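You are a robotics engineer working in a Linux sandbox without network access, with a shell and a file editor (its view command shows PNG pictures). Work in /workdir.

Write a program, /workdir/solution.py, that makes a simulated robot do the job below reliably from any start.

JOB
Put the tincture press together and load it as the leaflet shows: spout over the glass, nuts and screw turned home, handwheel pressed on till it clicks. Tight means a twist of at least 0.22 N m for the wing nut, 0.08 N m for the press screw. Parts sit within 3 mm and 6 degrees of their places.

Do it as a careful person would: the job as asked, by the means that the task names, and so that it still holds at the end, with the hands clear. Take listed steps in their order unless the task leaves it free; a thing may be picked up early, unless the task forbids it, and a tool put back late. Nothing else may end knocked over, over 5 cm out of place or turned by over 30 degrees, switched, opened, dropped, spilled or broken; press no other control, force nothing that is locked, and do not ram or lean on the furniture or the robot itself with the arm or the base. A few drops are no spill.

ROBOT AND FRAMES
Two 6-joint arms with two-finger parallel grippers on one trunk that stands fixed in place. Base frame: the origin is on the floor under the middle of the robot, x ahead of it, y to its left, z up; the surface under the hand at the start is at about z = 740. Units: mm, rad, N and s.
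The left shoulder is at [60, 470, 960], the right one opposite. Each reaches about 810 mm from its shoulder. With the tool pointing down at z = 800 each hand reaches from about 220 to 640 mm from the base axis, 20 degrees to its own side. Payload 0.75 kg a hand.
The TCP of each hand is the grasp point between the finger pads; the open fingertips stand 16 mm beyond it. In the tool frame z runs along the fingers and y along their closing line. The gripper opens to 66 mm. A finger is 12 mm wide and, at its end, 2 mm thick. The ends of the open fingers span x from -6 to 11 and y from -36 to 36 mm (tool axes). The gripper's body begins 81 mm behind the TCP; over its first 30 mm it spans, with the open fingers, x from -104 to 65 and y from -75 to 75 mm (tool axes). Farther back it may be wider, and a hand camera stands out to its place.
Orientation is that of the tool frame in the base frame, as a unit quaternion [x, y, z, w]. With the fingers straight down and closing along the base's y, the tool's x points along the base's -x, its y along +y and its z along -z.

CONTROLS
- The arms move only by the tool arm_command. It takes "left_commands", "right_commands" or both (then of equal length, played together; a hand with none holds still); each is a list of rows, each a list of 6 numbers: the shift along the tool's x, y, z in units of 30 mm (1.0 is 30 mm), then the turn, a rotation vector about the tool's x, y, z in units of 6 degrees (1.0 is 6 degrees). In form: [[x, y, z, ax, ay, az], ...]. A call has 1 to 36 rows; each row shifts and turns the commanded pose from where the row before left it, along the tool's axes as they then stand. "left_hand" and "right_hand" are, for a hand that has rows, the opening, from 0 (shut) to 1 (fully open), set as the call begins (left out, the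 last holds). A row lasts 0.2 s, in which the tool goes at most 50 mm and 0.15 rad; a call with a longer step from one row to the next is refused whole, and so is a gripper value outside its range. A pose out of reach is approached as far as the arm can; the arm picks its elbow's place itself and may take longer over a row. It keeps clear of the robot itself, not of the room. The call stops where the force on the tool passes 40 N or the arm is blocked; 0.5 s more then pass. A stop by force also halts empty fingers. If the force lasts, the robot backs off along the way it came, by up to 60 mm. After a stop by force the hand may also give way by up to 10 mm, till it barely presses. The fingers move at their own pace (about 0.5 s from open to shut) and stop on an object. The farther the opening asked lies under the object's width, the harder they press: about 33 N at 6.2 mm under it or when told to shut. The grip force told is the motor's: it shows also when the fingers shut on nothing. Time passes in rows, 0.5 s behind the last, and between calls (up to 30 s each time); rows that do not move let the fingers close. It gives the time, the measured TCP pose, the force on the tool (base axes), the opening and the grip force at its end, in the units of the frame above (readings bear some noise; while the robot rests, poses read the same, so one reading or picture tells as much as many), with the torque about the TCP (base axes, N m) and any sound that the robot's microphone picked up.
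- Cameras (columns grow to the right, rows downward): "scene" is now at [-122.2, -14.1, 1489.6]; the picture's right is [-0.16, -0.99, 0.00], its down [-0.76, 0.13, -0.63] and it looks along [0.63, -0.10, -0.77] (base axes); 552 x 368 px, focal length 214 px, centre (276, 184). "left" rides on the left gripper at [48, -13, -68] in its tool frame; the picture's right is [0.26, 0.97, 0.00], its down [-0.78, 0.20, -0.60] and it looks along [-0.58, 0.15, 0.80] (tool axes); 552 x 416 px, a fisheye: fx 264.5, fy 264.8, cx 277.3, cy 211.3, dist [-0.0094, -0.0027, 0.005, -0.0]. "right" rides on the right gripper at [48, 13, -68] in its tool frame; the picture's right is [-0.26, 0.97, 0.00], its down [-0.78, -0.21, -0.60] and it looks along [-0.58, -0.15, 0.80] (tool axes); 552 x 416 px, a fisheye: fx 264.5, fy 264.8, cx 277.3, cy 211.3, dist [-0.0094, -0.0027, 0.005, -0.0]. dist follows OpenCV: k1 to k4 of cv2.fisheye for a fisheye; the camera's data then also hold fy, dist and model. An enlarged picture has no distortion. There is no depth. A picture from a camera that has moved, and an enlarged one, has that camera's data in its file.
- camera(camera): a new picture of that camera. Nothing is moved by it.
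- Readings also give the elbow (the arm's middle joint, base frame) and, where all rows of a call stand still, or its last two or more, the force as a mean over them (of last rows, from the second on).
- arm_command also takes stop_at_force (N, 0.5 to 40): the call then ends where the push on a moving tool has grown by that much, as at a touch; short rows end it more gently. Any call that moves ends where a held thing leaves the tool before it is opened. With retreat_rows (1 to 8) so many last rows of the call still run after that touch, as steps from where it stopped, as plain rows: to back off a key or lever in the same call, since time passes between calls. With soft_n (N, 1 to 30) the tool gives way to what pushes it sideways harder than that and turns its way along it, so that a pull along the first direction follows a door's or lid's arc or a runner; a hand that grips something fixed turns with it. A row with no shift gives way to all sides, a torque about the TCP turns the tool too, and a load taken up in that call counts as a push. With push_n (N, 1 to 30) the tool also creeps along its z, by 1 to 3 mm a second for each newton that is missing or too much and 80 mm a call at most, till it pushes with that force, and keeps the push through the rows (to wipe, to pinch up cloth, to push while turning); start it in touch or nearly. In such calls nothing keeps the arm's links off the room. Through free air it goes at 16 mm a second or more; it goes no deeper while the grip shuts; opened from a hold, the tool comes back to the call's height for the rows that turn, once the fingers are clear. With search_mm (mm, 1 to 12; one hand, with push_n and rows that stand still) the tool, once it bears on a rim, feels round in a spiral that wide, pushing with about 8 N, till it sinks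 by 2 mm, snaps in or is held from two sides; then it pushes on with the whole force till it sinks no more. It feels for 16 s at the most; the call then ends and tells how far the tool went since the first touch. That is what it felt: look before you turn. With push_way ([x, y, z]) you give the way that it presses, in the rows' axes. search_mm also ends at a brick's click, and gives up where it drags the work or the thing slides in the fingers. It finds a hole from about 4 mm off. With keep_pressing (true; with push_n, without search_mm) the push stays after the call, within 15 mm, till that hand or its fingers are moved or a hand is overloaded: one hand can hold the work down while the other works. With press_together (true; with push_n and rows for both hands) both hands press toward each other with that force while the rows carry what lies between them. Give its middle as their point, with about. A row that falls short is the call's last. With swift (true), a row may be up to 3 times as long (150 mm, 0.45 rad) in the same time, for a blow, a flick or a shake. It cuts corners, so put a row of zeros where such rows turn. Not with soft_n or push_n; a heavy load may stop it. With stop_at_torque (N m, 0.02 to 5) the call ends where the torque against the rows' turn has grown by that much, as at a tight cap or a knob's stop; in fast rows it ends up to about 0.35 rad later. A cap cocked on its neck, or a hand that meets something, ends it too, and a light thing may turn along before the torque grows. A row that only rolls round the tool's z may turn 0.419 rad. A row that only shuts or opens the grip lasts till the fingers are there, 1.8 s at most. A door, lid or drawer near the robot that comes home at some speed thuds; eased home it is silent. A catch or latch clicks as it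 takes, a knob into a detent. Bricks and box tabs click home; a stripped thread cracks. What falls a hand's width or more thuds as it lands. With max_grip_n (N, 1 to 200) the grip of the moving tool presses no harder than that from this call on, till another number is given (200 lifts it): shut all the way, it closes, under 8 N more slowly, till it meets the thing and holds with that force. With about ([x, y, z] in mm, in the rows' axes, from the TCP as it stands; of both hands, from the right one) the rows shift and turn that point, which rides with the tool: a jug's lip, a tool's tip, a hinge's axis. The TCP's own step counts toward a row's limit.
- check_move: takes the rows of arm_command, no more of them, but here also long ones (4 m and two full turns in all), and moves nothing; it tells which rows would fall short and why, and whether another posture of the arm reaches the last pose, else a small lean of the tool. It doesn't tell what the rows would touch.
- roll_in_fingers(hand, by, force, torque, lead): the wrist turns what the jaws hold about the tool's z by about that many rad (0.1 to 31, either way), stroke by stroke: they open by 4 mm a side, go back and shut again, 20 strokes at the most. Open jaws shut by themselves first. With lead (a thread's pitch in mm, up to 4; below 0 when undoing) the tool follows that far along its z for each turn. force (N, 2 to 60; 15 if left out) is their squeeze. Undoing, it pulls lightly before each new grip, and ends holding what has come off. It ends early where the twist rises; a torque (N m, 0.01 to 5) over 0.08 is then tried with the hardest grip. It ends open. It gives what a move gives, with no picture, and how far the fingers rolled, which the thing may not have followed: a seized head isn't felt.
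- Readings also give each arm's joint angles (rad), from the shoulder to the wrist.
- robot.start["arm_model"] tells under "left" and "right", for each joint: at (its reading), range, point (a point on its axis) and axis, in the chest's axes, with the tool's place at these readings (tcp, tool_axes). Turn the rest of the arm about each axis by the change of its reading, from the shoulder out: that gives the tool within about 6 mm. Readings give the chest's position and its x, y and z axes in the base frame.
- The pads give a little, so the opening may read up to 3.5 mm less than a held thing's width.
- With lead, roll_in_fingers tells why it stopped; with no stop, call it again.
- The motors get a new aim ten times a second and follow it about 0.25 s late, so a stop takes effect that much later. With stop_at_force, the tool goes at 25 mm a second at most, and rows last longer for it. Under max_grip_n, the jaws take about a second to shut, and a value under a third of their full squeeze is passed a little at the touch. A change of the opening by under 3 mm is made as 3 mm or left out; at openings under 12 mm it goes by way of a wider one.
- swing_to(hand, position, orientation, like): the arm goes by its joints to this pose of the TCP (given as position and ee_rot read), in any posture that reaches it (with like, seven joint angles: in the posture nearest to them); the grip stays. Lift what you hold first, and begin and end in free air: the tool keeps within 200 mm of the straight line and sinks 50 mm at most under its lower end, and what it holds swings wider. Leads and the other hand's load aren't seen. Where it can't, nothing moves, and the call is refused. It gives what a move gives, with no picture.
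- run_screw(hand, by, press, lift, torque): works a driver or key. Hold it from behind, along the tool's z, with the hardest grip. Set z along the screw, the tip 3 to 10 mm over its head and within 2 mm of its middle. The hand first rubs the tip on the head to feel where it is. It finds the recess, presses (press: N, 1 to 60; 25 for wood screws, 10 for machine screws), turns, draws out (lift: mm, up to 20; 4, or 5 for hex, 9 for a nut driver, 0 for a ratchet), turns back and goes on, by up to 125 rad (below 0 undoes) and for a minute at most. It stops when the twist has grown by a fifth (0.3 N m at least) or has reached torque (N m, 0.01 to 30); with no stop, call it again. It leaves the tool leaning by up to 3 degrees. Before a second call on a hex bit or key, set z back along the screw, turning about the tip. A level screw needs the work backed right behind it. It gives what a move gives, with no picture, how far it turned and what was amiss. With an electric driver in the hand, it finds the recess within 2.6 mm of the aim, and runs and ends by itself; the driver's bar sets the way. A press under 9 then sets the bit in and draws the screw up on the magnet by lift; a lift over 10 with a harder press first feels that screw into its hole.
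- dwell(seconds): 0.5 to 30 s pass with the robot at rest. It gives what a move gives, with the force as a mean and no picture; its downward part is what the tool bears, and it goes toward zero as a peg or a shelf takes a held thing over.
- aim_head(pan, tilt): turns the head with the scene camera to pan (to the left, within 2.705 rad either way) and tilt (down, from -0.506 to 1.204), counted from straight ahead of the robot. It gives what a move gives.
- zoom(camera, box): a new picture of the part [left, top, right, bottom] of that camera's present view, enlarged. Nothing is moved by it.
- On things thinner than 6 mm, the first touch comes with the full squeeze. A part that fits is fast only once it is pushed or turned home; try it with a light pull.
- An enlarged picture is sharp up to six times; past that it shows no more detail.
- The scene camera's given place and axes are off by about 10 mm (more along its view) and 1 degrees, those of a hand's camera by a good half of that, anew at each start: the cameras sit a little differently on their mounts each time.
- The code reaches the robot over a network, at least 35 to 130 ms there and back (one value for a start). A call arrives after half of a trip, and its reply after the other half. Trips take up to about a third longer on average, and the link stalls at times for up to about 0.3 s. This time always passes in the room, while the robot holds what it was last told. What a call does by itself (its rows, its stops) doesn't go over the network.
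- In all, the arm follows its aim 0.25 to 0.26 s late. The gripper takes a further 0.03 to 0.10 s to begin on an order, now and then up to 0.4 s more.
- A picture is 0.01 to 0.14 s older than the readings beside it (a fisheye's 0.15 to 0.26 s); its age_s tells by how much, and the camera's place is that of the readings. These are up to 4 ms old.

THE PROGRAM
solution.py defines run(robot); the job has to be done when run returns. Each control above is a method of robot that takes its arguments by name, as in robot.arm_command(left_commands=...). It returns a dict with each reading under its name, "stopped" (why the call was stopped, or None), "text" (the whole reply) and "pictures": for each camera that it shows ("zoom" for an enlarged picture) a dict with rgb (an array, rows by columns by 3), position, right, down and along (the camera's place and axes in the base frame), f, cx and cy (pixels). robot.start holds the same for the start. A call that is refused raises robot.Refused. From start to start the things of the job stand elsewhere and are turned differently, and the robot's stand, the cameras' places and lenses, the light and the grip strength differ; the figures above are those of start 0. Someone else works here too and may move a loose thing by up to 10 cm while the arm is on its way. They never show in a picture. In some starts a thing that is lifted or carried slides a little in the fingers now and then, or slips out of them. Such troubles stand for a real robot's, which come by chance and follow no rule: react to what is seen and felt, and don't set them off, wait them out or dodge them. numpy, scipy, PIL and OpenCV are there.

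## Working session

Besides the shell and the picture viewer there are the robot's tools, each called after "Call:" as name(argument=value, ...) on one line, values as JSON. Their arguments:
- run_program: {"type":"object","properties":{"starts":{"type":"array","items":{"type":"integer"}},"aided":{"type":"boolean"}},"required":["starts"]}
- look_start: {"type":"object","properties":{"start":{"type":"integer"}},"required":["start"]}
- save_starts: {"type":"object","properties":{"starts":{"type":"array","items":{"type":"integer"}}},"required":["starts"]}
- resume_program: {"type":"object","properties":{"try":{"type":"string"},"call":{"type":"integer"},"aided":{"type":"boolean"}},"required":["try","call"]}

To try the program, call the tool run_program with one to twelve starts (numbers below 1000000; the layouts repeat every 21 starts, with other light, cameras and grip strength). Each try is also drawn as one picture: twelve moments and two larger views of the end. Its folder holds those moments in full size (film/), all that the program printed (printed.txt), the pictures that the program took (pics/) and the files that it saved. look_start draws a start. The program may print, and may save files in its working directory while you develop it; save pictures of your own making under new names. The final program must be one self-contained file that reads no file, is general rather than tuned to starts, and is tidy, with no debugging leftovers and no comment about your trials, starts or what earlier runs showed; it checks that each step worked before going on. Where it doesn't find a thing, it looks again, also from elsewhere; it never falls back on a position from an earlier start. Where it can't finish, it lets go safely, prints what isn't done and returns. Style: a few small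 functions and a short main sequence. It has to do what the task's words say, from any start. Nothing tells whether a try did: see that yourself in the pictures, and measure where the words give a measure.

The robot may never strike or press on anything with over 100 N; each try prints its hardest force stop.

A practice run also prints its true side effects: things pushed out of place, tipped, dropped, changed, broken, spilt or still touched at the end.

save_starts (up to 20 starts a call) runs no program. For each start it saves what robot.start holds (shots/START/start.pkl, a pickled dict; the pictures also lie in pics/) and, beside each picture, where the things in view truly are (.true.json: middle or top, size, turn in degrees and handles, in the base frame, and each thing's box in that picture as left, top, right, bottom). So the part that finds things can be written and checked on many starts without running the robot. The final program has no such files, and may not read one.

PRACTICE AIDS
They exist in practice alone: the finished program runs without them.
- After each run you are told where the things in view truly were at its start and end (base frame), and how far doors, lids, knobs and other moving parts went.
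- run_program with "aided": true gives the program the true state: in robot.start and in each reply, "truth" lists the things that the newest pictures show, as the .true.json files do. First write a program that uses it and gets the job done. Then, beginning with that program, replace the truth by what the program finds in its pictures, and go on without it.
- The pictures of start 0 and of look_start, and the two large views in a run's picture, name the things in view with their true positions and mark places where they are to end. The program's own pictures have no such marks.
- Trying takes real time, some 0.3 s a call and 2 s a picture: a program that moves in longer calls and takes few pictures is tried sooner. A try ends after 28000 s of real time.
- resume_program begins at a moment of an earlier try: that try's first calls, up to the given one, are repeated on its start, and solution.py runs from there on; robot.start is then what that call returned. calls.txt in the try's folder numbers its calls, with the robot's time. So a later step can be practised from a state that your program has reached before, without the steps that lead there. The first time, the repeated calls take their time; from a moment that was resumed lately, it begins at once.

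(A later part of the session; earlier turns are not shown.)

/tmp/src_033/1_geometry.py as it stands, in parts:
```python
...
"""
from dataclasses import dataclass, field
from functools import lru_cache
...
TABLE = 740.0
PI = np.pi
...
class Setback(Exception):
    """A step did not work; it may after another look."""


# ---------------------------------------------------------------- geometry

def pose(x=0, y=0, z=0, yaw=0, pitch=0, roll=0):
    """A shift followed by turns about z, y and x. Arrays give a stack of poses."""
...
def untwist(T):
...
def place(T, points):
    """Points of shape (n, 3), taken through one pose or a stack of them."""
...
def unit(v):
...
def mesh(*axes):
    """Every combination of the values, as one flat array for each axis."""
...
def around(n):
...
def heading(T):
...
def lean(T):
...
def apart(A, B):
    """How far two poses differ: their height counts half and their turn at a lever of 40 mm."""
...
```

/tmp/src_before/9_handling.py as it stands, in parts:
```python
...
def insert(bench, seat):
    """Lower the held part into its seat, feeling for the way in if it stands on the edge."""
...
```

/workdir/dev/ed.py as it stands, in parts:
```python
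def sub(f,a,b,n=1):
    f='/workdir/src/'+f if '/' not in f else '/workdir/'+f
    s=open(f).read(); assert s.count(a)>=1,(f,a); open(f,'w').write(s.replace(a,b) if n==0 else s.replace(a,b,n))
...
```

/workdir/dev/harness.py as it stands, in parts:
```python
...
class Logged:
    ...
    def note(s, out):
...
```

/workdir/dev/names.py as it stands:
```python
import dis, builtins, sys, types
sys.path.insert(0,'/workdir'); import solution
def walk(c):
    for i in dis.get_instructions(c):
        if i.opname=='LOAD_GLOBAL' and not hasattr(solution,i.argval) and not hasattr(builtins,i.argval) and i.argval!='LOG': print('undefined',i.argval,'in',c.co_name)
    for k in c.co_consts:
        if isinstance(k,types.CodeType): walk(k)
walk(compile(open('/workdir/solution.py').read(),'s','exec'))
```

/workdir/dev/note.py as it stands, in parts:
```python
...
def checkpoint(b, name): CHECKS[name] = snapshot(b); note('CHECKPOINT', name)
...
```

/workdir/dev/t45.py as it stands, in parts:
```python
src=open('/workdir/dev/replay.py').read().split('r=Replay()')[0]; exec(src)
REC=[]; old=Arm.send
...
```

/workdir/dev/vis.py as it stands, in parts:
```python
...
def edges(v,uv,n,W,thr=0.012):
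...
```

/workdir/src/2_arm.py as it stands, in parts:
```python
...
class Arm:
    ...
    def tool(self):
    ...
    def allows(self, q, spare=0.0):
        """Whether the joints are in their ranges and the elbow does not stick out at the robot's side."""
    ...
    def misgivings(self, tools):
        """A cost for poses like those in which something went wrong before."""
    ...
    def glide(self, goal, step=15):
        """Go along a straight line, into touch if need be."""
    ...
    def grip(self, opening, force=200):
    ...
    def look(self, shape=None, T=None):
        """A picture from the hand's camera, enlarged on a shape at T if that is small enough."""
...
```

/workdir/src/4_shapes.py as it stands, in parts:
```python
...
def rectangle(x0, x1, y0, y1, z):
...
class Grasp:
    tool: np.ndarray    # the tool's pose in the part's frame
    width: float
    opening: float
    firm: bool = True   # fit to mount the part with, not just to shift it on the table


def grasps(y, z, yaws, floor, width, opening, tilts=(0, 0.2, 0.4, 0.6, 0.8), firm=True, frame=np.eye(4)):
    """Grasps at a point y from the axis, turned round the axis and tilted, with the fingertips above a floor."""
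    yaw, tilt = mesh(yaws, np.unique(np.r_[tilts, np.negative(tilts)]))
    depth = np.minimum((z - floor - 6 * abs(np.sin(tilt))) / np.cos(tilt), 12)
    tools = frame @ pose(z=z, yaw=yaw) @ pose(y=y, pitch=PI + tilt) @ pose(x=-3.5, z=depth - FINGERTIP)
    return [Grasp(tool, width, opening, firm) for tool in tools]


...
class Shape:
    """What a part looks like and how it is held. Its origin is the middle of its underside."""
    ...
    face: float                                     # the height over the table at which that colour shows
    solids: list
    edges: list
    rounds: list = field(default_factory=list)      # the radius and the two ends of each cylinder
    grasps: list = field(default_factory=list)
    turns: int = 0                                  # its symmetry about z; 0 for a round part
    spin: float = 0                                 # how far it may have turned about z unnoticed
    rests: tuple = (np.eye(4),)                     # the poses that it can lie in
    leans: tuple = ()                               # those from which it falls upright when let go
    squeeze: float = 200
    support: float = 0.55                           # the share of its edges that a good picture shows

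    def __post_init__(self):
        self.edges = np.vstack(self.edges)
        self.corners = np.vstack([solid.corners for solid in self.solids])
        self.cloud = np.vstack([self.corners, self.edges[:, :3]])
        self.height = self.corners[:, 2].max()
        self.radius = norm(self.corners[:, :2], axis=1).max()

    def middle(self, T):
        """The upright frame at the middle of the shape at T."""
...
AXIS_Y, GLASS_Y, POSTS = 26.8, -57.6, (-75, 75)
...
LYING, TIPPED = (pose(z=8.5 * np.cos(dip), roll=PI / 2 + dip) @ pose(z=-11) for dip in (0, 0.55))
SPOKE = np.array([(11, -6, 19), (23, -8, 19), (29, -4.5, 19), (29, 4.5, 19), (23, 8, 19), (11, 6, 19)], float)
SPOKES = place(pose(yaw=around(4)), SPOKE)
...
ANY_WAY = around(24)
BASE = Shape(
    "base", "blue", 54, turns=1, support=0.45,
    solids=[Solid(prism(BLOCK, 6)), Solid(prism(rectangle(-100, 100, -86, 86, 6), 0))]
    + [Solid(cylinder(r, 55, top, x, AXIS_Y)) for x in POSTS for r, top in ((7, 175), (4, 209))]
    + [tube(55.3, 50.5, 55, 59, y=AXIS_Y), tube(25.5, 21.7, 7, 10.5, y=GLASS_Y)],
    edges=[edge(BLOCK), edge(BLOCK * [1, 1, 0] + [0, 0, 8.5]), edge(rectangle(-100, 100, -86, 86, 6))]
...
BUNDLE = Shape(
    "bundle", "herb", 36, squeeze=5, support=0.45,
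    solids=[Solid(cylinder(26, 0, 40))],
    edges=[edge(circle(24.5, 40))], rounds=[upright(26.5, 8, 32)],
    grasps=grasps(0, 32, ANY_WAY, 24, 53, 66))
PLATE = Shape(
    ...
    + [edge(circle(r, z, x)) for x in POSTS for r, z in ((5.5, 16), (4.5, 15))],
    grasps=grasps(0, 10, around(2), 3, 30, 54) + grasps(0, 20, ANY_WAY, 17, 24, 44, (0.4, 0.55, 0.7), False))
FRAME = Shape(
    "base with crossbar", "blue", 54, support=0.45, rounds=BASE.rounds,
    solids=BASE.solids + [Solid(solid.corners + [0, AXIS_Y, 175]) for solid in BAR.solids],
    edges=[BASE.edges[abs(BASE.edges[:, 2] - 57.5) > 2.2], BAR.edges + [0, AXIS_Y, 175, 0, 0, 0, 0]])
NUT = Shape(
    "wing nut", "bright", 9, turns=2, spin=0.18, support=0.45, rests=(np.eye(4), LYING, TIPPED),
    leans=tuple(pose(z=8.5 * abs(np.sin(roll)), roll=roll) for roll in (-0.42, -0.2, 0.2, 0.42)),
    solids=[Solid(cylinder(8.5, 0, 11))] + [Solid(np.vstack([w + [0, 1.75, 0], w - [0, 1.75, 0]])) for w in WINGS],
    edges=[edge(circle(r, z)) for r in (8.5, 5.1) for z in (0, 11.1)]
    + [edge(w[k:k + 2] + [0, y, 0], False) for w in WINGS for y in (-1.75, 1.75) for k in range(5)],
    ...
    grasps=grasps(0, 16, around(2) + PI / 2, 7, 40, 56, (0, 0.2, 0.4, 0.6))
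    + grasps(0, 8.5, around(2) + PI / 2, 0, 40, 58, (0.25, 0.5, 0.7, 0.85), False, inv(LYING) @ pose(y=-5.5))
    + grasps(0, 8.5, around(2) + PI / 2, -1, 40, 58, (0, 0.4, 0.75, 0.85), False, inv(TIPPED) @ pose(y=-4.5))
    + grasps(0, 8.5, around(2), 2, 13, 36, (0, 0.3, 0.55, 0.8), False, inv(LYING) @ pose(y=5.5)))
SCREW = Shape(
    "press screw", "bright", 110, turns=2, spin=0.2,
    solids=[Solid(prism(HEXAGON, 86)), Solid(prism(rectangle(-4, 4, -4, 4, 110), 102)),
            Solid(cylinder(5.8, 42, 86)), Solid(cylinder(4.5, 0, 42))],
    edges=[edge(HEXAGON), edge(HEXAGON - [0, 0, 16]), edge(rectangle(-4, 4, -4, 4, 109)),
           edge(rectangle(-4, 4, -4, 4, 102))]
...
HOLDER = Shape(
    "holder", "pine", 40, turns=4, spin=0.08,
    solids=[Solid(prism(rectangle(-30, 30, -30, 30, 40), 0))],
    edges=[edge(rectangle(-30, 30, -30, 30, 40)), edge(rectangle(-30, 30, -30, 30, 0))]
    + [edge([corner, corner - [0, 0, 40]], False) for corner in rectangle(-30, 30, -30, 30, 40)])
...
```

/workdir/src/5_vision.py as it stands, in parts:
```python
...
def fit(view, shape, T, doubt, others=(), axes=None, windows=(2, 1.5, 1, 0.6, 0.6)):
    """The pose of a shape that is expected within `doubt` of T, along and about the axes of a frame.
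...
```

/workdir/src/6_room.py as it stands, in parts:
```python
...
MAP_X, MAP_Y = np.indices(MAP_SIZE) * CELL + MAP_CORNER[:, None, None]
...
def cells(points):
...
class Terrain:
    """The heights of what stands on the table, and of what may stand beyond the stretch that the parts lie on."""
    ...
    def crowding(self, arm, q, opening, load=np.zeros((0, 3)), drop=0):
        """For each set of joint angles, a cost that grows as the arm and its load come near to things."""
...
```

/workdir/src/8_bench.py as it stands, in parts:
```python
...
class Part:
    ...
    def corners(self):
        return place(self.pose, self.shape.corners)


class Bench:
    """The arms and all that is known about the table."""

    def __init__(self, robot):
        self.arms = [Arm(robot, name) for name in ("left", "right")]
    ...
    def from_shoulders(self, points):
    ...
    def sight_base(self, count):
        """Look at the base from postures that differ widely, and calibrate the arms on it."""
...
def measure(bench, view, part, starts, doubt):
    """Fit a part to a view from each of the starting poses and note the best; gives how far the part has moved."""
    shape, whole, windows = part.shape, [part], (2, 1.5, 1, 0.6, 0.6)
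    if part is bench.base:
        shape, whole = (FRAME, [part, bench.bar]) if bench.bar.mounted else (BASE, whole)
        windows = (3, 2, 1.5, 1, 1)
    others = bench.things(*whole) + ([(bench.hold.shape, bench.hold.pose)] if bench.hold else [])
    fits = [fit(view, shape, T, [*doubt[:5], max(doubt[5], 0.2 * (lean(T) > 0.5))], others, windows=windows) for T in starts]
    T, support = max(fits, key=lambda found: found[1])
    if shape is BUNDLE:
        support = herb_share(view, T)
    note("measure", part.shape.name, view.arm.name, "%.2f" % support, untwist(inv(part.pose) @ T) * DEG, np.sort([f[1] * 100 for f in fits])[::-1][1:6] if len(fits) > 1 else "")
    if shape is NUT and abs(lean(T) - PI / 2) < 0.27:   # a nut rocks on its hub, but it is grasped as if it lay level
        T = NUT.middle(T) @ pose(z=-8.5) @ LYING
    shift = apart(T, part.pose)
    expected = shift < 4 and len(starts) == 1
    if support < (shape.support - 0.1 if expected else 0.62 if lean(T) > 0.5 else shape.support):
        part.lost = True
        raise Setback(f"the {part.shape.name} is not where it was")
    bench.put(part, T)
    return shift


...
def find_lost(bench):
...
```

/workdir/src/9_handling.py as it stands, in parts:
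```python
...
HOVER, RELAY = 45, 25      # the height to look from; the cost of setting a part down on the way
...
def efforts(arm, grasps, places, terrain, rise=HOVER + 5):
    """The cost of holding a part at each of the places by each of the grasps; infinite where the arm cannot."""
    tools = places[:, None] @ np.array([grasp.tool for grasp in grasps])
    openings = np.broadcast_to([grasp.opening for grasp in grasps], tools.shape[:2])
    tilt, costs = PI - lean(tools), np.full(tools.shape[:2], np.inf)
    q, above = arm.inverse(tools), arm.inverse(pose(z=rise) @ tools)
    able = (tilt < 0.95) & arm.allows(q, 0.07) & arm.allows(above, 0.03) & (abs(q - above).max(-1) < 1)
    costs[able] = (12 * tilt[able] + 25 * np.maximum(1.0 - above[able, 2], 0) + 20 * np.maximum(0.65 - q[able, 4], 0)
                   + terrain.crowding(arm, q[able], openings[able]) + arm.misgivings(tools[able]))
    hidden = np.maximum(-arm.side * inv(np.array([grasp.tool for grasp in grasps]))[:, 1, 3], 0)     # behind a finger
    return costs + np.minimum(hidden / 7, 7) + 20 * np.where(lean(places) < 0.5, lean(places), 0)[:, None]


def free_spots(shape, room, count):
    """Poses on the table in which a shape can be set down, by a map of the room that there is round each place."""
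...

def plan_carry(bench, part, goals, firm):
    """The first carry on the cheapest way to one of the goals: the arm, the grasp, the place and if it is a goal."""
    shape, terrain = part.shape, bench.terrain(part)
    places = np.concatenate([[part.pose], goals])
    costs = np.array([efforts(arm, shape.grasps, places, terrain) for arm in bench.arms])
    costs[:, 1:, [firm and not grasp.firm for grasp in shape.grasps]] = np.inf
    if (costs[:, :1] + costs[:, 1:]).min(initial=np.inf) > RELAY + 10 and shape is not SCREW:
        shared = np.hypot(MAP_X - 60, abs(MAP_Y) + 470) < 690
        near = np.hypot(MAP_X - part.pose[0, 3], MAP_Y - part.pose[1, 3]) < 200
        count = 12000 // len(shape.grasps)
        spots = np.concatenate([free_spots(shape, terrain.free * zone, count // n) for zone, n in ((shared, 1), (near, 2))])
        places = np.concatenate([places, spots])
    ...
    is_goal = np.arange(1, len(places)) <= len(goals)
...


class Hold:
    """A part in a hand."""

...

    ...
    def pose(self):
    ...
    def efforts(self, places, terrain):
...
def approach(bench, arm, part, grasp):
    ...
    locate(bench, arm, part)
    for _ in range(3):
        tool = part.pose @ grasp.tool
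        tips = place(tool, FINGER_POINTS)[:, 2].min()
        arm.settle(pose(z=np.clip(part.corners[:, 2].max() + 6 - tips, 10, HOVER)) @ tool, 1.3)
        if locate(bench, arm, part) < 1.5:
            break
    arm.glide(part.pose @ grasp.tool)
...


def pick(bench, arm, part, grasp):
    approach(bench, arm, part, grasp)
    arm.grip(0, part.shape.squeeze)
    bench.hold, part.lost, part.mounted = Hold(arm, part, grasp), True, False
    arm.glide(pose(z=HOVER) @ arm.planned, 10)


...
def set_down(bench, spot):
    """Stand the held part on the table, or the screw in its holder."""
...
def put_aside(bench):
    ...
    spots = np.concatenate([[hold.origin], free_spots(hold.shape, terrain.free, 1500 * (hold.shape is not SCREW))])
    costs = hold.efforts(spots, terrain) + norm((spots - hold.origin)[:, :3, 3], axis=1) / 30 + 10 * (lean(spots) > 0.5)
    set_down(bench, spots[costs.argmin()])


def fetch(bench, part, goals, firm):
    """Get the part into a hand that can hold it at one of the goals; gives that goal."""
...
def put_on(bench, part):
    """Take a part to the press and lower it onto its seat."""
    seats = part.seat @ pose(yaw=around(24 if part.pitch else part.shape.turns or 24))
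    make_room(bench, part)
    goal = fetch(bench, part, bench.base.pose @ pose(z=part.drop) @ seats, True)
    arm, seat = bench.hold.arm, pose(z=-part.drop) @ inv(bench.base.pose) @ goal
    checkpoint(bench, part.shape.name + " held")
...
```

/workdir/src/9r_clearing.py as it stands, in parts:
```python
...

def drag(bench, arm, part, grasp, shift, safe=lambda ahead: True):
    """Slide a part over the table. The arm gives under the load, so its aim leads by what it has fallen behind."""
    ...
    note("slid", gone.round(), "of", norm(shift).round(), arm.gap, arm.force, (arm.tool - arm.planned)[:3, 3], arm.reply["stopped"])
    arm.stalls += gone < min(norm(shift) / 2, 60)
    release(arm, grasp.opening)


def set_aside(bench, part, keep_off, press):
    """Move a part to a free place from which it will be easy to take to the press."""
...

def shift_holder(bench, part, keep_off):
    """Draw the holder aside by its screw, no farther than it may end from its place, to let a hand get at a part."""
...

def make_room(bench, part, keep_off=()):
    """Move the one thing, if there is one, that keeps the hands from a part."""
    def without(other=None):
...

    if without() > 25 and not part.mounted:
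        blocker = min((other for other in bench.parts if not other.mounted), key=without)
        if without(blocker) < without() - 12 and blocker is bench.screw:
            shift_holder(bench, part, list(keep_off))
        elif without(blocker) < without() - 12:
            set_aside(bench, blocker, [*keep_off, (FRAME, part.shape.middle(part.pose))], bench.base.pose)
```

```bash
cd /workdir; cp -r src /tmp/src_035; cat dev/ed.py; cat > src/9s_base.py <<'E'

# ---------------------------------------------------------------- sliding the base within reach

WORKED_AT = np.array([(0, AXIS_Y, 0), (POSTS[0], AXIS_Y, 0), (POSTS[1], AXIS_Y, 0), (0, GLASS_Y, 0)])
UPRIGHT_REACH = np.array([525, 540, 540, 575])      # of a hand that points down at each of those points
BALANCE, SPREAD = np.array([0, 15, 0]), 85          # the middle and the radius of the base's friction on the table


@dataclass(eq=False)
class Pull:
    """A straight pull at one of the posts, and the poses that the base passes through."""
    cost: float
    arm: Arm
    post: np.ndarray
    shift: np.ndarray
    path: np.ndarray


def track(bases, point):
    return place(bases, point[None])[..., 0, :2]


def shortfall(bench, bases):
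    """For each pose of the base, by how much the arms fall short of the work on it."""
    far = bench.from_shoulders(place(bases, WORKED_AT))
    screw = np.maximum(far[..., 0, :] - 650, bench.from_shoulders(bench.screw.pose[:3, 3]) - 700).min(-1)
    return np.maximum((far.min(-1) - UPRIGHT_REACH).max(-1), screw)


def slides(start, post, shifts, count=12):
    """The poses that the base passes through, trailing like a cart, as its post is pulled by each of the shifts."""
    yaws, lever = [np.full(len(shifts), heading(start))], complex(*(post - BALANCE)[:2])
    for _ in range(count):
        across = np.imag(np.conj(lever * np.exp(1j * yaws[-1])) * (shifts @ [1, 1j]))
        yaws.append(yaws[-1] + across / count / (SPREAD**2 + abs(lever) ** 2))
    line = track(start, post) + shifts[:, None] * np.linspace(0, 1, count + 1)[:, None]
    return pose(line[..., 0], line[..., 1], TABLE, np.transpose(yaws)) @ pose(*-post)


def gaps(paths, part):
    """How far the base's foot keeps from a part at each pose of the paths."""
    outline = np.vstack([part.shape.corners[::2], part.shape.edges[::8, :3]])
    return (abs(place(inv(paths) @ part.pose, outline)[..., :2]) - [100, 86]).max(-1).min(-1)


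def margins(bench, bases):
    """How far the base's foot keeps inside the table's edge at each of the poses."""
    return bench.inside[cells(place(bases, rectangle(-100, 100, -86, 86, 0)))].min(-1)


def in_the_way(paths, part):
    """For each path, by how much it comes too near to a part."""
    gap = gaps(paths, part)
    return (np.minimum(gap[..., :1] - 3 + 2.5 * np.arange(gap.shape[-1]), 22) - gap).max(-1).clip(0, None)


def strain(arm, post, paths):
    """What each path asks of an arm, which is weak about its shoulder's upright axis."""
    out, runs = (track(paths, post) - arm.shoulder[:2]) @ [1, 1j], np.diff(track(paths, BALANCE) @ [1, 1j])
    drags = runs / np.hypot(abs(runs), SPREAD * np.diff(np.unwrap(heading(paths))))
    lever = abs(np.imag(np.conj(out[:, 1:]) * drags)).max(1) * 1.1**arm.stalls
    return np.where((lever < 425) & (abs(out).max(1) < 790), 0.6 * np.maximum(lever - 330, 0), np.inf)


def pulls(bench, start, slack):
    """The pulls that spare the holder, keep to the table and end at most `slack` short of the arms' reach."""
    for post in WORKED_AT[1:3]:
        shifts = np.transpose(mesh(np.arange(220, 640, 20), np.arange(-360, 420, 20))) - track(start, post)
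        paths = slides(start, post, shifts)
        keep = (norm(shifts, axis=1) > 15) & (shortfall(bench, paths[:, -1]) < slack)
        shifts, paths = shifts[keep], paths[keep]
        gap, margin = gaps(paths, bench.holder), margins(bench, paths)
        safe = np.all((gap >= np.minimum(gap[:, :1] - 0.5, 10)) & (margin >= np.minimum(margin[:, :1], 5)), 1)
        pushed = shifts @ unit(start[:2, :3] @ post) < -0.85 * norm(shifts, axis=1)     # it may then swing either way
        costs = (RELAY + 0.03 * norm(shifts, axis=1) + 10 * abs(heading(inv(start) @ paths[:, -1])) + 40 * pushed
                 + 3 * in_the_way(paths, bench.holder) + 2 * np.maximum(25 - margin[:, -1], 0))
        for arm in bench.arms:
            totals = np.where(safe, costs + strain(arm, post, paths), np.inf)
            yield from (Pull(totals[n], arm, post, shifts[n], paths[n]) for n in np.flatnonzero(totals < np.inf))


def rated(bench, courses):
    """Each course of pulls with its cost, that of clearing its way and that of working where it ends."""
    if not courses:
        return []
    paths = np.array([np.concatenate([pull.path for pull in course]) for course in courses])
    short, centre = shortfall(bench, paths[:, -1]), bench.from_shoulders(track(paths[:, -1], WORKED_AT[0]))
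    costs = 2 * np.maximum(short + 28, 0) + 100 * (short > -5) + [sum(pull.cost for pull in course) for course in courses]
    for part in bench.parts:
        stretch = 0.15 * (np.maximum(centre - 560, 0) + np.maximum(bench.from_shoulders(part.pose[:3, 3]) - 560, 0)).min(1)
        costs += 3 * stretch if part is bench.screw else np.where(in_the_way(paths, part), RELAY, np.minimum(stretch, RELAY))
    return sorted(zip(costs, courses), key=lambda option: option[0])


def post_grasp(bench, pull):
    """The cost and the grasp with which the arm keeps the most room all through a pull."""
    grips = np.split(np.array(BASE.grasps), 2)[int(pull.post[0] > 0)]
    fixed = [(HOLDER, bench.holder.pose), (SCREW, bench.screw.pose)]
    costs = np.max([efforts(pull.arm, grips, pose(*share * pull.shift) @ pull.path[:1], Terrain([(BASE, T)] + fixed, bench.beyond))[0]
                    for share, T in zip((0, 0.5, 1), pull.path[::6])], 0)
    return costs.min(), grips[costs.argmin()]


def plan_slide(bench):
    """The best course of one or two pulls."""
    options = rated(bench, [[pull] for pull in pulls(bench, bench.base.pose, np.inf)])
    stops = {(*(first.path[-1, :2, 3] // 60), heading(first.path[-1]) // 0.8): first for _, (first,) in options[::-1]}
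    for first in stops.values():
        options += rated(bench, [[first, pull] for pull in pulls(bench, first.path[-1], -5)])[:3]
    best, grasp_cost = (np.inf, None), lru_cache(None)(lambda pull: post_grasp(bench, pull)[0])
    for cost, course in sorted(options, key=lambda option: option[0])[:80]:
        if cost + 15 > best[0]:
            break
        cost, end = cost + sum(map(grasp_cost, course)), course[-1].path[-1]
        if cost < best[0] and (shortfall(bench, end) > 0 or outlook(bench, bench.screw, end) < 60):
            best = cost, course
            note("slide", "%.0f" % cost, *[(p.arm.name[0], "%.0f+%.0f" % (p.cost, grasp_cost(p)), p.shift.round().tolist()) for p in course], end[:2, 3], "turn %.0f" % (57.3 * heading(inv(bench.base.pose) @ end)), "short %.0f" % shortfall(bench, end))
    if best[1] is None:
        raise Setback("no hand can slide the base within reach")
    return best[1]


def clear_way(bench, path):
    """Move the parts that lie in the base's path, or that no hand could take to the press at its end."""
    one, other = (part for part in bench.parts if part.shape is NUT)
    if (one.pose - other.pose)[1, 3] * (path[-1] @ (one.seat - other.seat))[1, 3] < 0:
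        one.seat, other.seat = other.seat, one.seat
    swept = [(BASE, T) for T in path] + [(FRAME, path[-1])]
    for part in bench.parts:
        staying = np.inf if in_the_way(path, part) else outlook(bench, part, path[-1])
        if staying > 60 and part is not bench.screw:
            make_room(bench, part, swept, path[-1])
            set_aside(bench, part, swept, path[-1], staying)


def slide(bench, pull):
    """Pull the base by a post; stop short if it is about to leave the table or to push something."""
    base, arm, post, grasp = bench.base, pull.arm, pull.post, post_grasp(bench, pull)[1]
    from_tool = (base.pose @ (pose(*post) - grasp.tool))[:2, 3]
    pushed = [part for part in bench.parts if part is not bench.screw and in_the_way(pull.path, part)]

    def safe(ahead):
        guess = slides(base.pose, post, np.array([arm.tool[:2, 3] + from_tool - track(base.pose, post)]))[0, -1]
        T, support = fit(arm.look(), BASE, guess, [6, 6, 3, 0.02, 0.02, 0.1], axes=guess @ pose(*post), windows=(3, 2, 1.5))
        base.pose = pose(*T[:2, 3], TABLE, heading(T)) if support > BASE.support else guess
        step = slides(base.pose, post, ahead[None])[0, ::12]
        now, then = np.transpose([margins(bench, step) + 4]
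                                 + [gaps(step, part) for part in bench.everything[1:] if part not in pushed])
        note("track", "%.2f" % support, untwist(inv(guess) @ T) * DEG, now.min().round(), then.min().round())
        return np.all(then > np.minimum(now - 1, 4))

    drag(bench, arm, base, grasp, pull.shift, safe)
    for part in bench.everything:
        part.lost = part is base or part in pushed or gaps(base.pose, part) < 10
    find_lost(bench)
    note("SLID", untwist(inv(pull.path[-1]) @ bench.base.pose) * DEG, "short %.0f" % shortfall(bench, bench.base.pose), "margin", margins(bench, base.pose))


def bring_base_near(bench):
    """Slide the base to where upright hands reach its studs and its screw."""
    for _ in range(6):
        if shortfall(bench, bench.base.pose) <= 0 and outlook(bench, bench.screw, bench.base.pose) < 90:
            bench.sight_base(3)
            return clear_way(bench, bench.base.pose[None])
        course = plan_slide(bench)
        clear_way(bench, np.concatenate([pull.path for pull in course]))
        checkpoint(bench, "slide")
        slide(bench, course[0])
    raise Setback("the base does not come within reach")

E
python3 - <<'E'
import sys; sys.path.insert(0,'/workdir/dev')
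import re
def sub(f,a,b):
    p='/workdir/src/'+f; s=open(p).read(); assert s.count(a)==1,(f,a,s.count(a)); open(p,'w').write(s.replace(a,b))
f='4_shapes.py'
sub(f,'''    firm: bool = True   # fit to mount the part with, not just to shift it on the table
''','''    firm: bool = True   # fit to mount the part with, not just to shift it on the table
    squeeze: float = 200
''')
sub(f,"tilts=(0, 0.2, 0.4, 0.6, 0.8), firm=True, frame=np.eye(4)):","tilts=(0, 0.2, 0.4, 0.6, 0.8), frame=np.eye(4), **kind):")
sub(f,"Grasp(tool, width, opening, firm) for","Grasp(tool, width, opening, **kind) for")
sub(f,'''    leans: tuple = ()                               # those from which it falls upright when let go
    squeeze: float = 200
''','''    leans: tuple = ()                               # others that it can be let go in
''')
sub(f,'''"bundle", "herb", 36, squeeze=5, support''','''"bundle", "herb", 36, support''')
sub(f,"grasps(0, 32, ANY_WAY, 24, 53, 66))","grasps(0, 32, ANY_WAY, 24, 53, 66, squeeze=5))")
sub(f,"grasps(0, 20, ANY_WAY, 17, 24, 44, (0.4, 0.55, 0.7), False)","grasps(0, 24, ANY_WAY, 16.3, 24, 44, (0.4, 0.55, 0.7), firm=False)")
sub(f,'''SPOKE = np''','''ROLLED = LYING @ pose(yaw=[0, -0.31, 0.31])     # a lying nut rolls on its hub until a wing meets the table
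SPOKE = np''')
sub(f,"leans=tuple(pose(z=8.5 * abs(np.sin(roll)), roll=roll) for roll in (-0.42, -0.2, 0.2, 0.42)),",
 "leans=(*ROLLED[1:], *(pose(z=8.5 * abs(np.sin(roll)), roll=roll) for roll in (-0.55, -0.4, -0.2, 0.2, 0.4, 0.55))),")
s=open('/workdir/src/'+f).read()
a=s.index("    + grasps(0, 8.5, around(2) + PI / 2, 0, 40"); b=s.index("SCREW = Shape(")
s=s[:a]+'''    + grasps(0, 7, around(2), 1.5, 17, 40, (0, 0.4, 0.7), firm=False)
    + grasps(0, 8.5, around(2), 2, 13, 36, (0, 0.3, 0.55, 0.8), inv(LYING) @ pose(y=5.5), firm=False)
    + [grasp for rest in (*ROLLED, TIPPED) for grasp in grasps(
        0, 8.5, around(2) + PI / 2, 0, 40, 54, (0.2, 0.45, 0.65, 0.85), inv(rest) @ pose(y=-5), firm=False, squeeze=6)])
'''+s[b:]
open('/workdir/src/'+f,'w').write(s)

f='8_bench.py'
sub(f,'''    if shape is NUT and abs(lean(T) - PI / 2) < 0.27:   # a nut rocks on its hub, but it is grasped as if it lay level
        T = NUT.middle(T) @ pose(z=-8.5) @ LYING
''','''    if shape is NUT and abs(lean(T) - PI / 2) < 0.27:
        T = min(NUT.middle(T) @ pose(z=-8.5) @ ROLLED, key=lambda rest: apart(rest, T))
''')
sub(f,'''        return place(self.pose, self.shape.corners)
''','''        return place(self.pose, self.shape.corners)

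    @property
    def seats(self):
        """The seat, turned in each of the ways that the part may go onto it."""
        return self.seat @ pose(yaw=around(24 if self.pitch else self.shape.turns or 24))
''')

f='9_handling.py'
sub(f,'''                   + terrain.crowding(arm, q[able], openings[able]) + arm.misgivings(tools[able]))
    hidden = np.maximum(-arm.side * inv(np.array([grasp.tool for grasp in grasps]))[:, 1, 3], 0)     # behind a finger
    return costs + np.minimum(hidden / 7, 7) + 20 * np.where(lean(places) < 0.5, lean(places), 0)[:, None]
''','''                   + 4 * ~arm.allows(q[able], 0.18) + arm.misgivings(tools[able])
                   + terrain.crowding(arm, q[able], openings[able]))
    hidden = np.maximum(-arm.side * inv(np.array([grasp.tool for grasp in grasps]))[:, 1, 3], 0)     # behind a finger
    costs += np.minimum(hidden / 7, 7) + [0 if grasp.firm else 8 for grasp in grasps]
    return costs + 30 * np.where(lean(places) < 1, lean(places) ** 2, 0)[:, None]
''')
s=open('/workdir/src/'+f).read()
a=s.index("def plan_carry("); b=s.index("class Hold:")
s=s[:a]+'''def plan_carry(bench, part, goals, firm, later=0):
    """The first carry on the cheapest way to one of the goals, each of which may cost something later.

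    Gives the arm, the grasp, the place and whether that is a goal.
    """
    shape, terrain = part.shape, bench.terrain(part)
    shared = np.hypot(MAP_X - 60, abs(MAP_Y) + 470) < 720
    near = np.hypot(MAP_X - part.pose[0, 3], MAP_Y - part.pose[1, 3]) < 200
    places = np.concatenate([[part.pose], goals])
    costs = np.array([efforts(arm, shape.grasps, places, terrain) for arm in bench.arms])
    costs[:, 1:, [firm and not grasp.firm for grasp in shape.grasps]] = np.inf
    for relays in range(3):
        is_goal = np.arange(1, len(places)) <= len(goals)
        to_go = np.full(len(is_goal), np.inf)
        to_go[is_goal] = later
        for _ in range(2):
            holding = (costs[:, 1:] + to_go[:, None]).min(1, keepdims=True)
            to_go = np.where(is_goal, to_go, (costs[:, 1:] + holding).min((0, 2)) + RELAY)
        total = costs[:, :1] + costs[:, 1:] + (to_go + norm((places[1:] - part.pose)[:, :3, 3], axis=1) / 100)[:, None]
        if total.min() - np.min(later) < (35, 100, np.inf)[relays] or relays == 2 or shape is SCREW:
            break
        count = 14000 * 3**relays // len(shape.grasps)
        spots = np.concatenate([free_spots(shape, terrain.free * zone, count // n) for zone, n in ((shared, 1), (near, 2))])
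        places = np.concatenate([places, spots])
        costs = np.hstack([costs, [efforts(arm, shape.grasps, spots, terrain) for arm in bench.arms]])
    if not np.isfinite(total.min()):
        raise OutOfReach(f"no hand can take the {shape.name} there")
    a, n, g = np.unravel_index(total.argmin(), total.shape)
    note("plan", shape.name, bench.arms[a].name, part.pose[:2, 3], "goal" if is_goal[n] else "", places[n + 1][:3, 3], "cost %.0f+%.0f+%.0f" % (costs[a, 0, g], costs[a, n + 1, g], to_go[n]), "tilt %.2f" % (PI - lean(part.pose @ shape.grasps[g].tool)))
    return bench.arms[a], shape.grasps[g], places[n + 1], is_goal[n]


'''+s[b:]
open('/workdir/src/'+f,'w').write(s)
sub(f,'''    arm.grip(0, part.shape.squeeze)
''','''    for _ in range(3):
        arm.grip(0, grasp.squeeze)
        if arm.gap < grasp.width + 3:
            break
        arm.glide(pose(z=1.5) @ arm.planned)    # a gentle grip does not shut while the fingertips rub on the table
''')
sub(f,"10 * (lean(spots) > 0.5)","10 * (lean(spots) > 1)")
sub(f,"def fetch(bench, part, goals, firm):","def fetch(bench, part, goals, firm, later=0):")
sub(f,"plan_carry(bench, part, goals, firm)\n","plan_carry(bench, part, goals, firm, later)\n")
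sub(f,'''    seats = part.seat @ pose(yaw=around(24 if part.pitch else part.shape.turns or 24))
    make_room(bench, part)
    goal = fetch(bench, part, bench.base.pose @ pose(z=part.drop) @ seats, True)
''','''    make_room(bench, part, [], bench.base.pose)
    goal = fetch(bench, part, bench.base.pose @ pose(z=part.drop) @ part.seats, True)
''')
sub('1_geometry.py','''    """A step did not work; it may after another look."""
''','''    """A step did not work; it may after another look."""


class OutOfReach(Setback):
    """No way was found to carry a part."""
''')
f='9r_clearing.py'
s=open('/workdir/src/'+f).read()
a=s.index("def set_aside("); b=s.index("def shift_holder(")
s=s[:a]+'''def set_aside(bench, part, keep_off, press, staying=np.inf):
    """Move a part, if that can be done and pays, to a free place from which it will be easy to take to the press."""
    room = Terrain(bench.things(part) + keep_off, bench.beyond).free - 8
    spots = free_spots(part.shape, room, 30000 // len(part.shape.grasps))
    spots = spots[lean(spots) < 1]
    later = np.minimum(outlook(bench, part, press, spots @ pose(roll=0)), 100)
    if len(spots) and later.min() + RELAY < staying:
        with suppress(OutOfReach):
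            set_down(bench, fetch(bench, part, spots, False, later))


'''+s[b:]
s=s.replace('''def drag(''','''def outlook(bench, part, press, places=None):
    """The cost of taking a part, from where it lies or from each of the places, straight to the press at a pose."""
    before = bench.parts[:bench.parts.index(part)]
    things = [(BASE, press)] + [(other.shape, press @ other.seat) for other in before]
    things += [(other.shape, other.pose) for other in (bench.holder, bench.screw) if other not in before + [part]]
    terrain, firm = Terrain(things, bench.beyond), [grasp for grasp in part.shape.grasps if grasp.firm]
    costs = np.min([efforts(arm, firm, part.pose[None] if places is None else places, terrain)
                    + efforts(arm, firm, press @ pose(z=part.drop) @ part.seats, terrain).min(0) for arm in bench.arms], (0, 2))
    return costs[0] if places is None else costs


def drag(''',1)
open('/workdir/src/'+f,'w').write(s)
sub(f,"def make_room(bench, part, keep_off=()):","def make_room(bench, part, keep_off, press):")
sub(f,"shift_holder(bench, part, list(keep_off))","shift_holder(bench, part, keep_off)")
sub(f,"[*keep_off, (FRAME, part.shape.middle(part.pose))], bench.base.pose)","keep_off + [(FRAME, part.shape.middle(part.pose))], press)")
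sub(f,"if without() > 25 and","if without() > 30 and")
sub(f,"    arm.stalls += gone < min(norm(shift) / 2, 60)\n","    arm.stalls += bool(arm.stopped)\n")
sub('1_geometry.py',"from dataclasses","from contextlib import suppress\nfrom dataclasses")
E
```

```text
def sub(f,a,b,n=1):
    f='/workdir/src/'+f if '/' not in f else '/workdir/'+f
    s=open(f).read(); assert s.count(a)>=1,(f,a); open(f,'w').write(s.replace(a,b) if n==0 else s.replace(a,b,n))
def cut(f,a,b,new):
    f='/workdir/src/'+f; s=open(f).read(); i=s.index(a); j=s.index(b,i) if b else len(s); open(f,'w').write(s[:i]+new+s[j:])
```

```bash
cd /workdir && ls src dev && wc -l src/*.py && cat build.sh && cat dev/t27.py && cat dev/allplans.sh
```

```text
dev:
aid.py
all.py
allplans.sh
basefits.pkl
cal14.pkl
cal6.py
data.py
dims.py
e1.py
e2.py
e3.py
e4.py
e5.py
e6.py
e6b.py
e7.py
ed.py
fake.py
fing14.pkl
harness.py
kin.py
lg.py
lib0.py
m0.py
m1.py
m2.py
m3.py
m4.py
m5.py
m6.py
m7.py
mon.sh
mv.py
names.py
note.py
poses7.pkl
pv.py
replay.py
t1.py
t10.py
t11.py
t12.py
t13.py
t14.py
t15.py
t16.py
t17.py
t18.py
t19.py
t2.py
t20.py
t21.py
t22.py
t23.py
t24.py
t25.py
t26.py
t27.py
t28.py
t29.py
t3.py
t30.py
t31.py
t32.py
t33.py
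t34.py
t35.py
t36.py
t37.py
t38.py
t39.py
t4.py
t40.py
t41.py
t42.py
t43.py
t44.py
t45.py
t46.py
t47.py
t48.py
t49.py
t5.py
t50.py
t6.py
t7.py
t8.py
t9.py
tell.py
top.py
vis.py
x1.py
x10.py
x2.py
x3.py
x4.py
x5.py
x6.py
x7.py
x8.py
x9.py

src:
1_geometry.py
2_arm.py
3_camera.py
4_shapes.py
5_vision.py
6_room.py
7_finding.py
8_bench.py
9_handling.py
9r_clearing.py
9s_base.py
9t_threads.py
9z_main.py
   85 src/1_geometry.py
  190 src/2_arm.py
   24 src/3_camera.py
  245 src/4_shapes.py
  154 src/5_vision.py
   87 src/6_room.py
   96 src/7_finding.py
  254 src/8_bench.py
  248 src/9_handling.py
   86 src/9r_clearing.py
  170 src/9s_base.py
   81 src/9t_threads.py
   69 src/9z_main.py
 1789 total
#!/bin/bash
# build.sh [dev files...] : joins the modules (and any development tail) into solution.py
cd /workdir; cat src/*.py > solution.py
if [ $# -gt 0 ]; then cat dev/harness.py >> solution.py; for f in "$@"; do cat dev/$f >> solution.py; done; fi
python3 -c "import solution" && wc -l solution.py
python3 dev/names.py
from data import *
LINES=[]
S.note=lambda *a: LINES.append(' '.join(str(np.round(x) if isinstance(x,np.ndarray) else x) for x in a))
def pick(b,arm,part,grasp): b.held=part; b.hold=types.SimpleNamespace(part=part,check=lambda *a:0)
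def set_down(b,spot): b.put(b.held,pose(*spot[:2,3],TABLE,heading(spot)) if lean(spot)<.5 else spot); b.hold=None
def slide(b,arm,grasp,shift,path): b.put(b.base,path[-1]); PATHS.append(path)
S.pick,S.set_down,S.slide=pick,set_down,slide; S.drag=lambda *a:0; S.locate=lambda *a:0; S.Bench.sight_base=lambda *a:0
for s in map(int,sys.argv[1:]):
    b=true_bench(s); LINES.clear(); PATHS=[]; t0=time.time()
    missing=[p.shape.name for p in b.everything if p.lost]; b.parts=[p for p in b.parts if not p.lost]; before=b.things(); msg='ok'
    try:
        S.bring_base_near(b); after=b.things(); n0=len(LINES); t1=time.time()
        for part in b.parts:
            seats=part.seat@pose(yaw=around(24 if part.pitch else part.shape.turns or 24))
            S.make_room(b,part); goal=S.fetch(b,part,b.base.pose@pose(z=part.drop)@seats,True); b.put(part,pose(z=-part.drop*(not part.pitch))@goal); part.mounted=True; b.hold=None
            if part.pitch: S.upright_grasp(b,part); part.pose=pose(z=-part.drop)@goal
    except Setback as e: msg=str(e); after=b.things(); n0=len(LINES); t1=time.time()
    print(s,msg,missing,'%.0f+%.0fs'%(t1-t0,time.time()-t1),'aside',sum(l.startswith('plan') for l in LINES[:n0]),'carries',len(LINES)-n0,'slides',len(PATHS),[l for l in LINES if l.startswith('plan holder')],[l for l in LINES if l.startswith('slide')][-1:],flush=True)
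    pickle.dump(([(k.name,T) for k,T in before],[(k.name,T) for k,T in after],PATHS,list(LINES)),open('/tmp/plan%d.pkl'%s,'wb'))
#!/bin/bash
cd /workdir/dev; (python3 t27.py 0 1 2 3 4 5 6 7 8 9 > /tmp/o1 2>&1 &  python3 t27.py 10 11 12 13 14 15 16 17 18 19 > /tmp/o2 2>&1; wait); cat /tmp/o1 /tmp/o2 | sed "s/\[\] //g; s/\['slide//; s/'\]//; s/\. / /g; s/  */ /g; s/aside/as/; s/carries/car/; s/slides/sl/" | cut -c1-170
```

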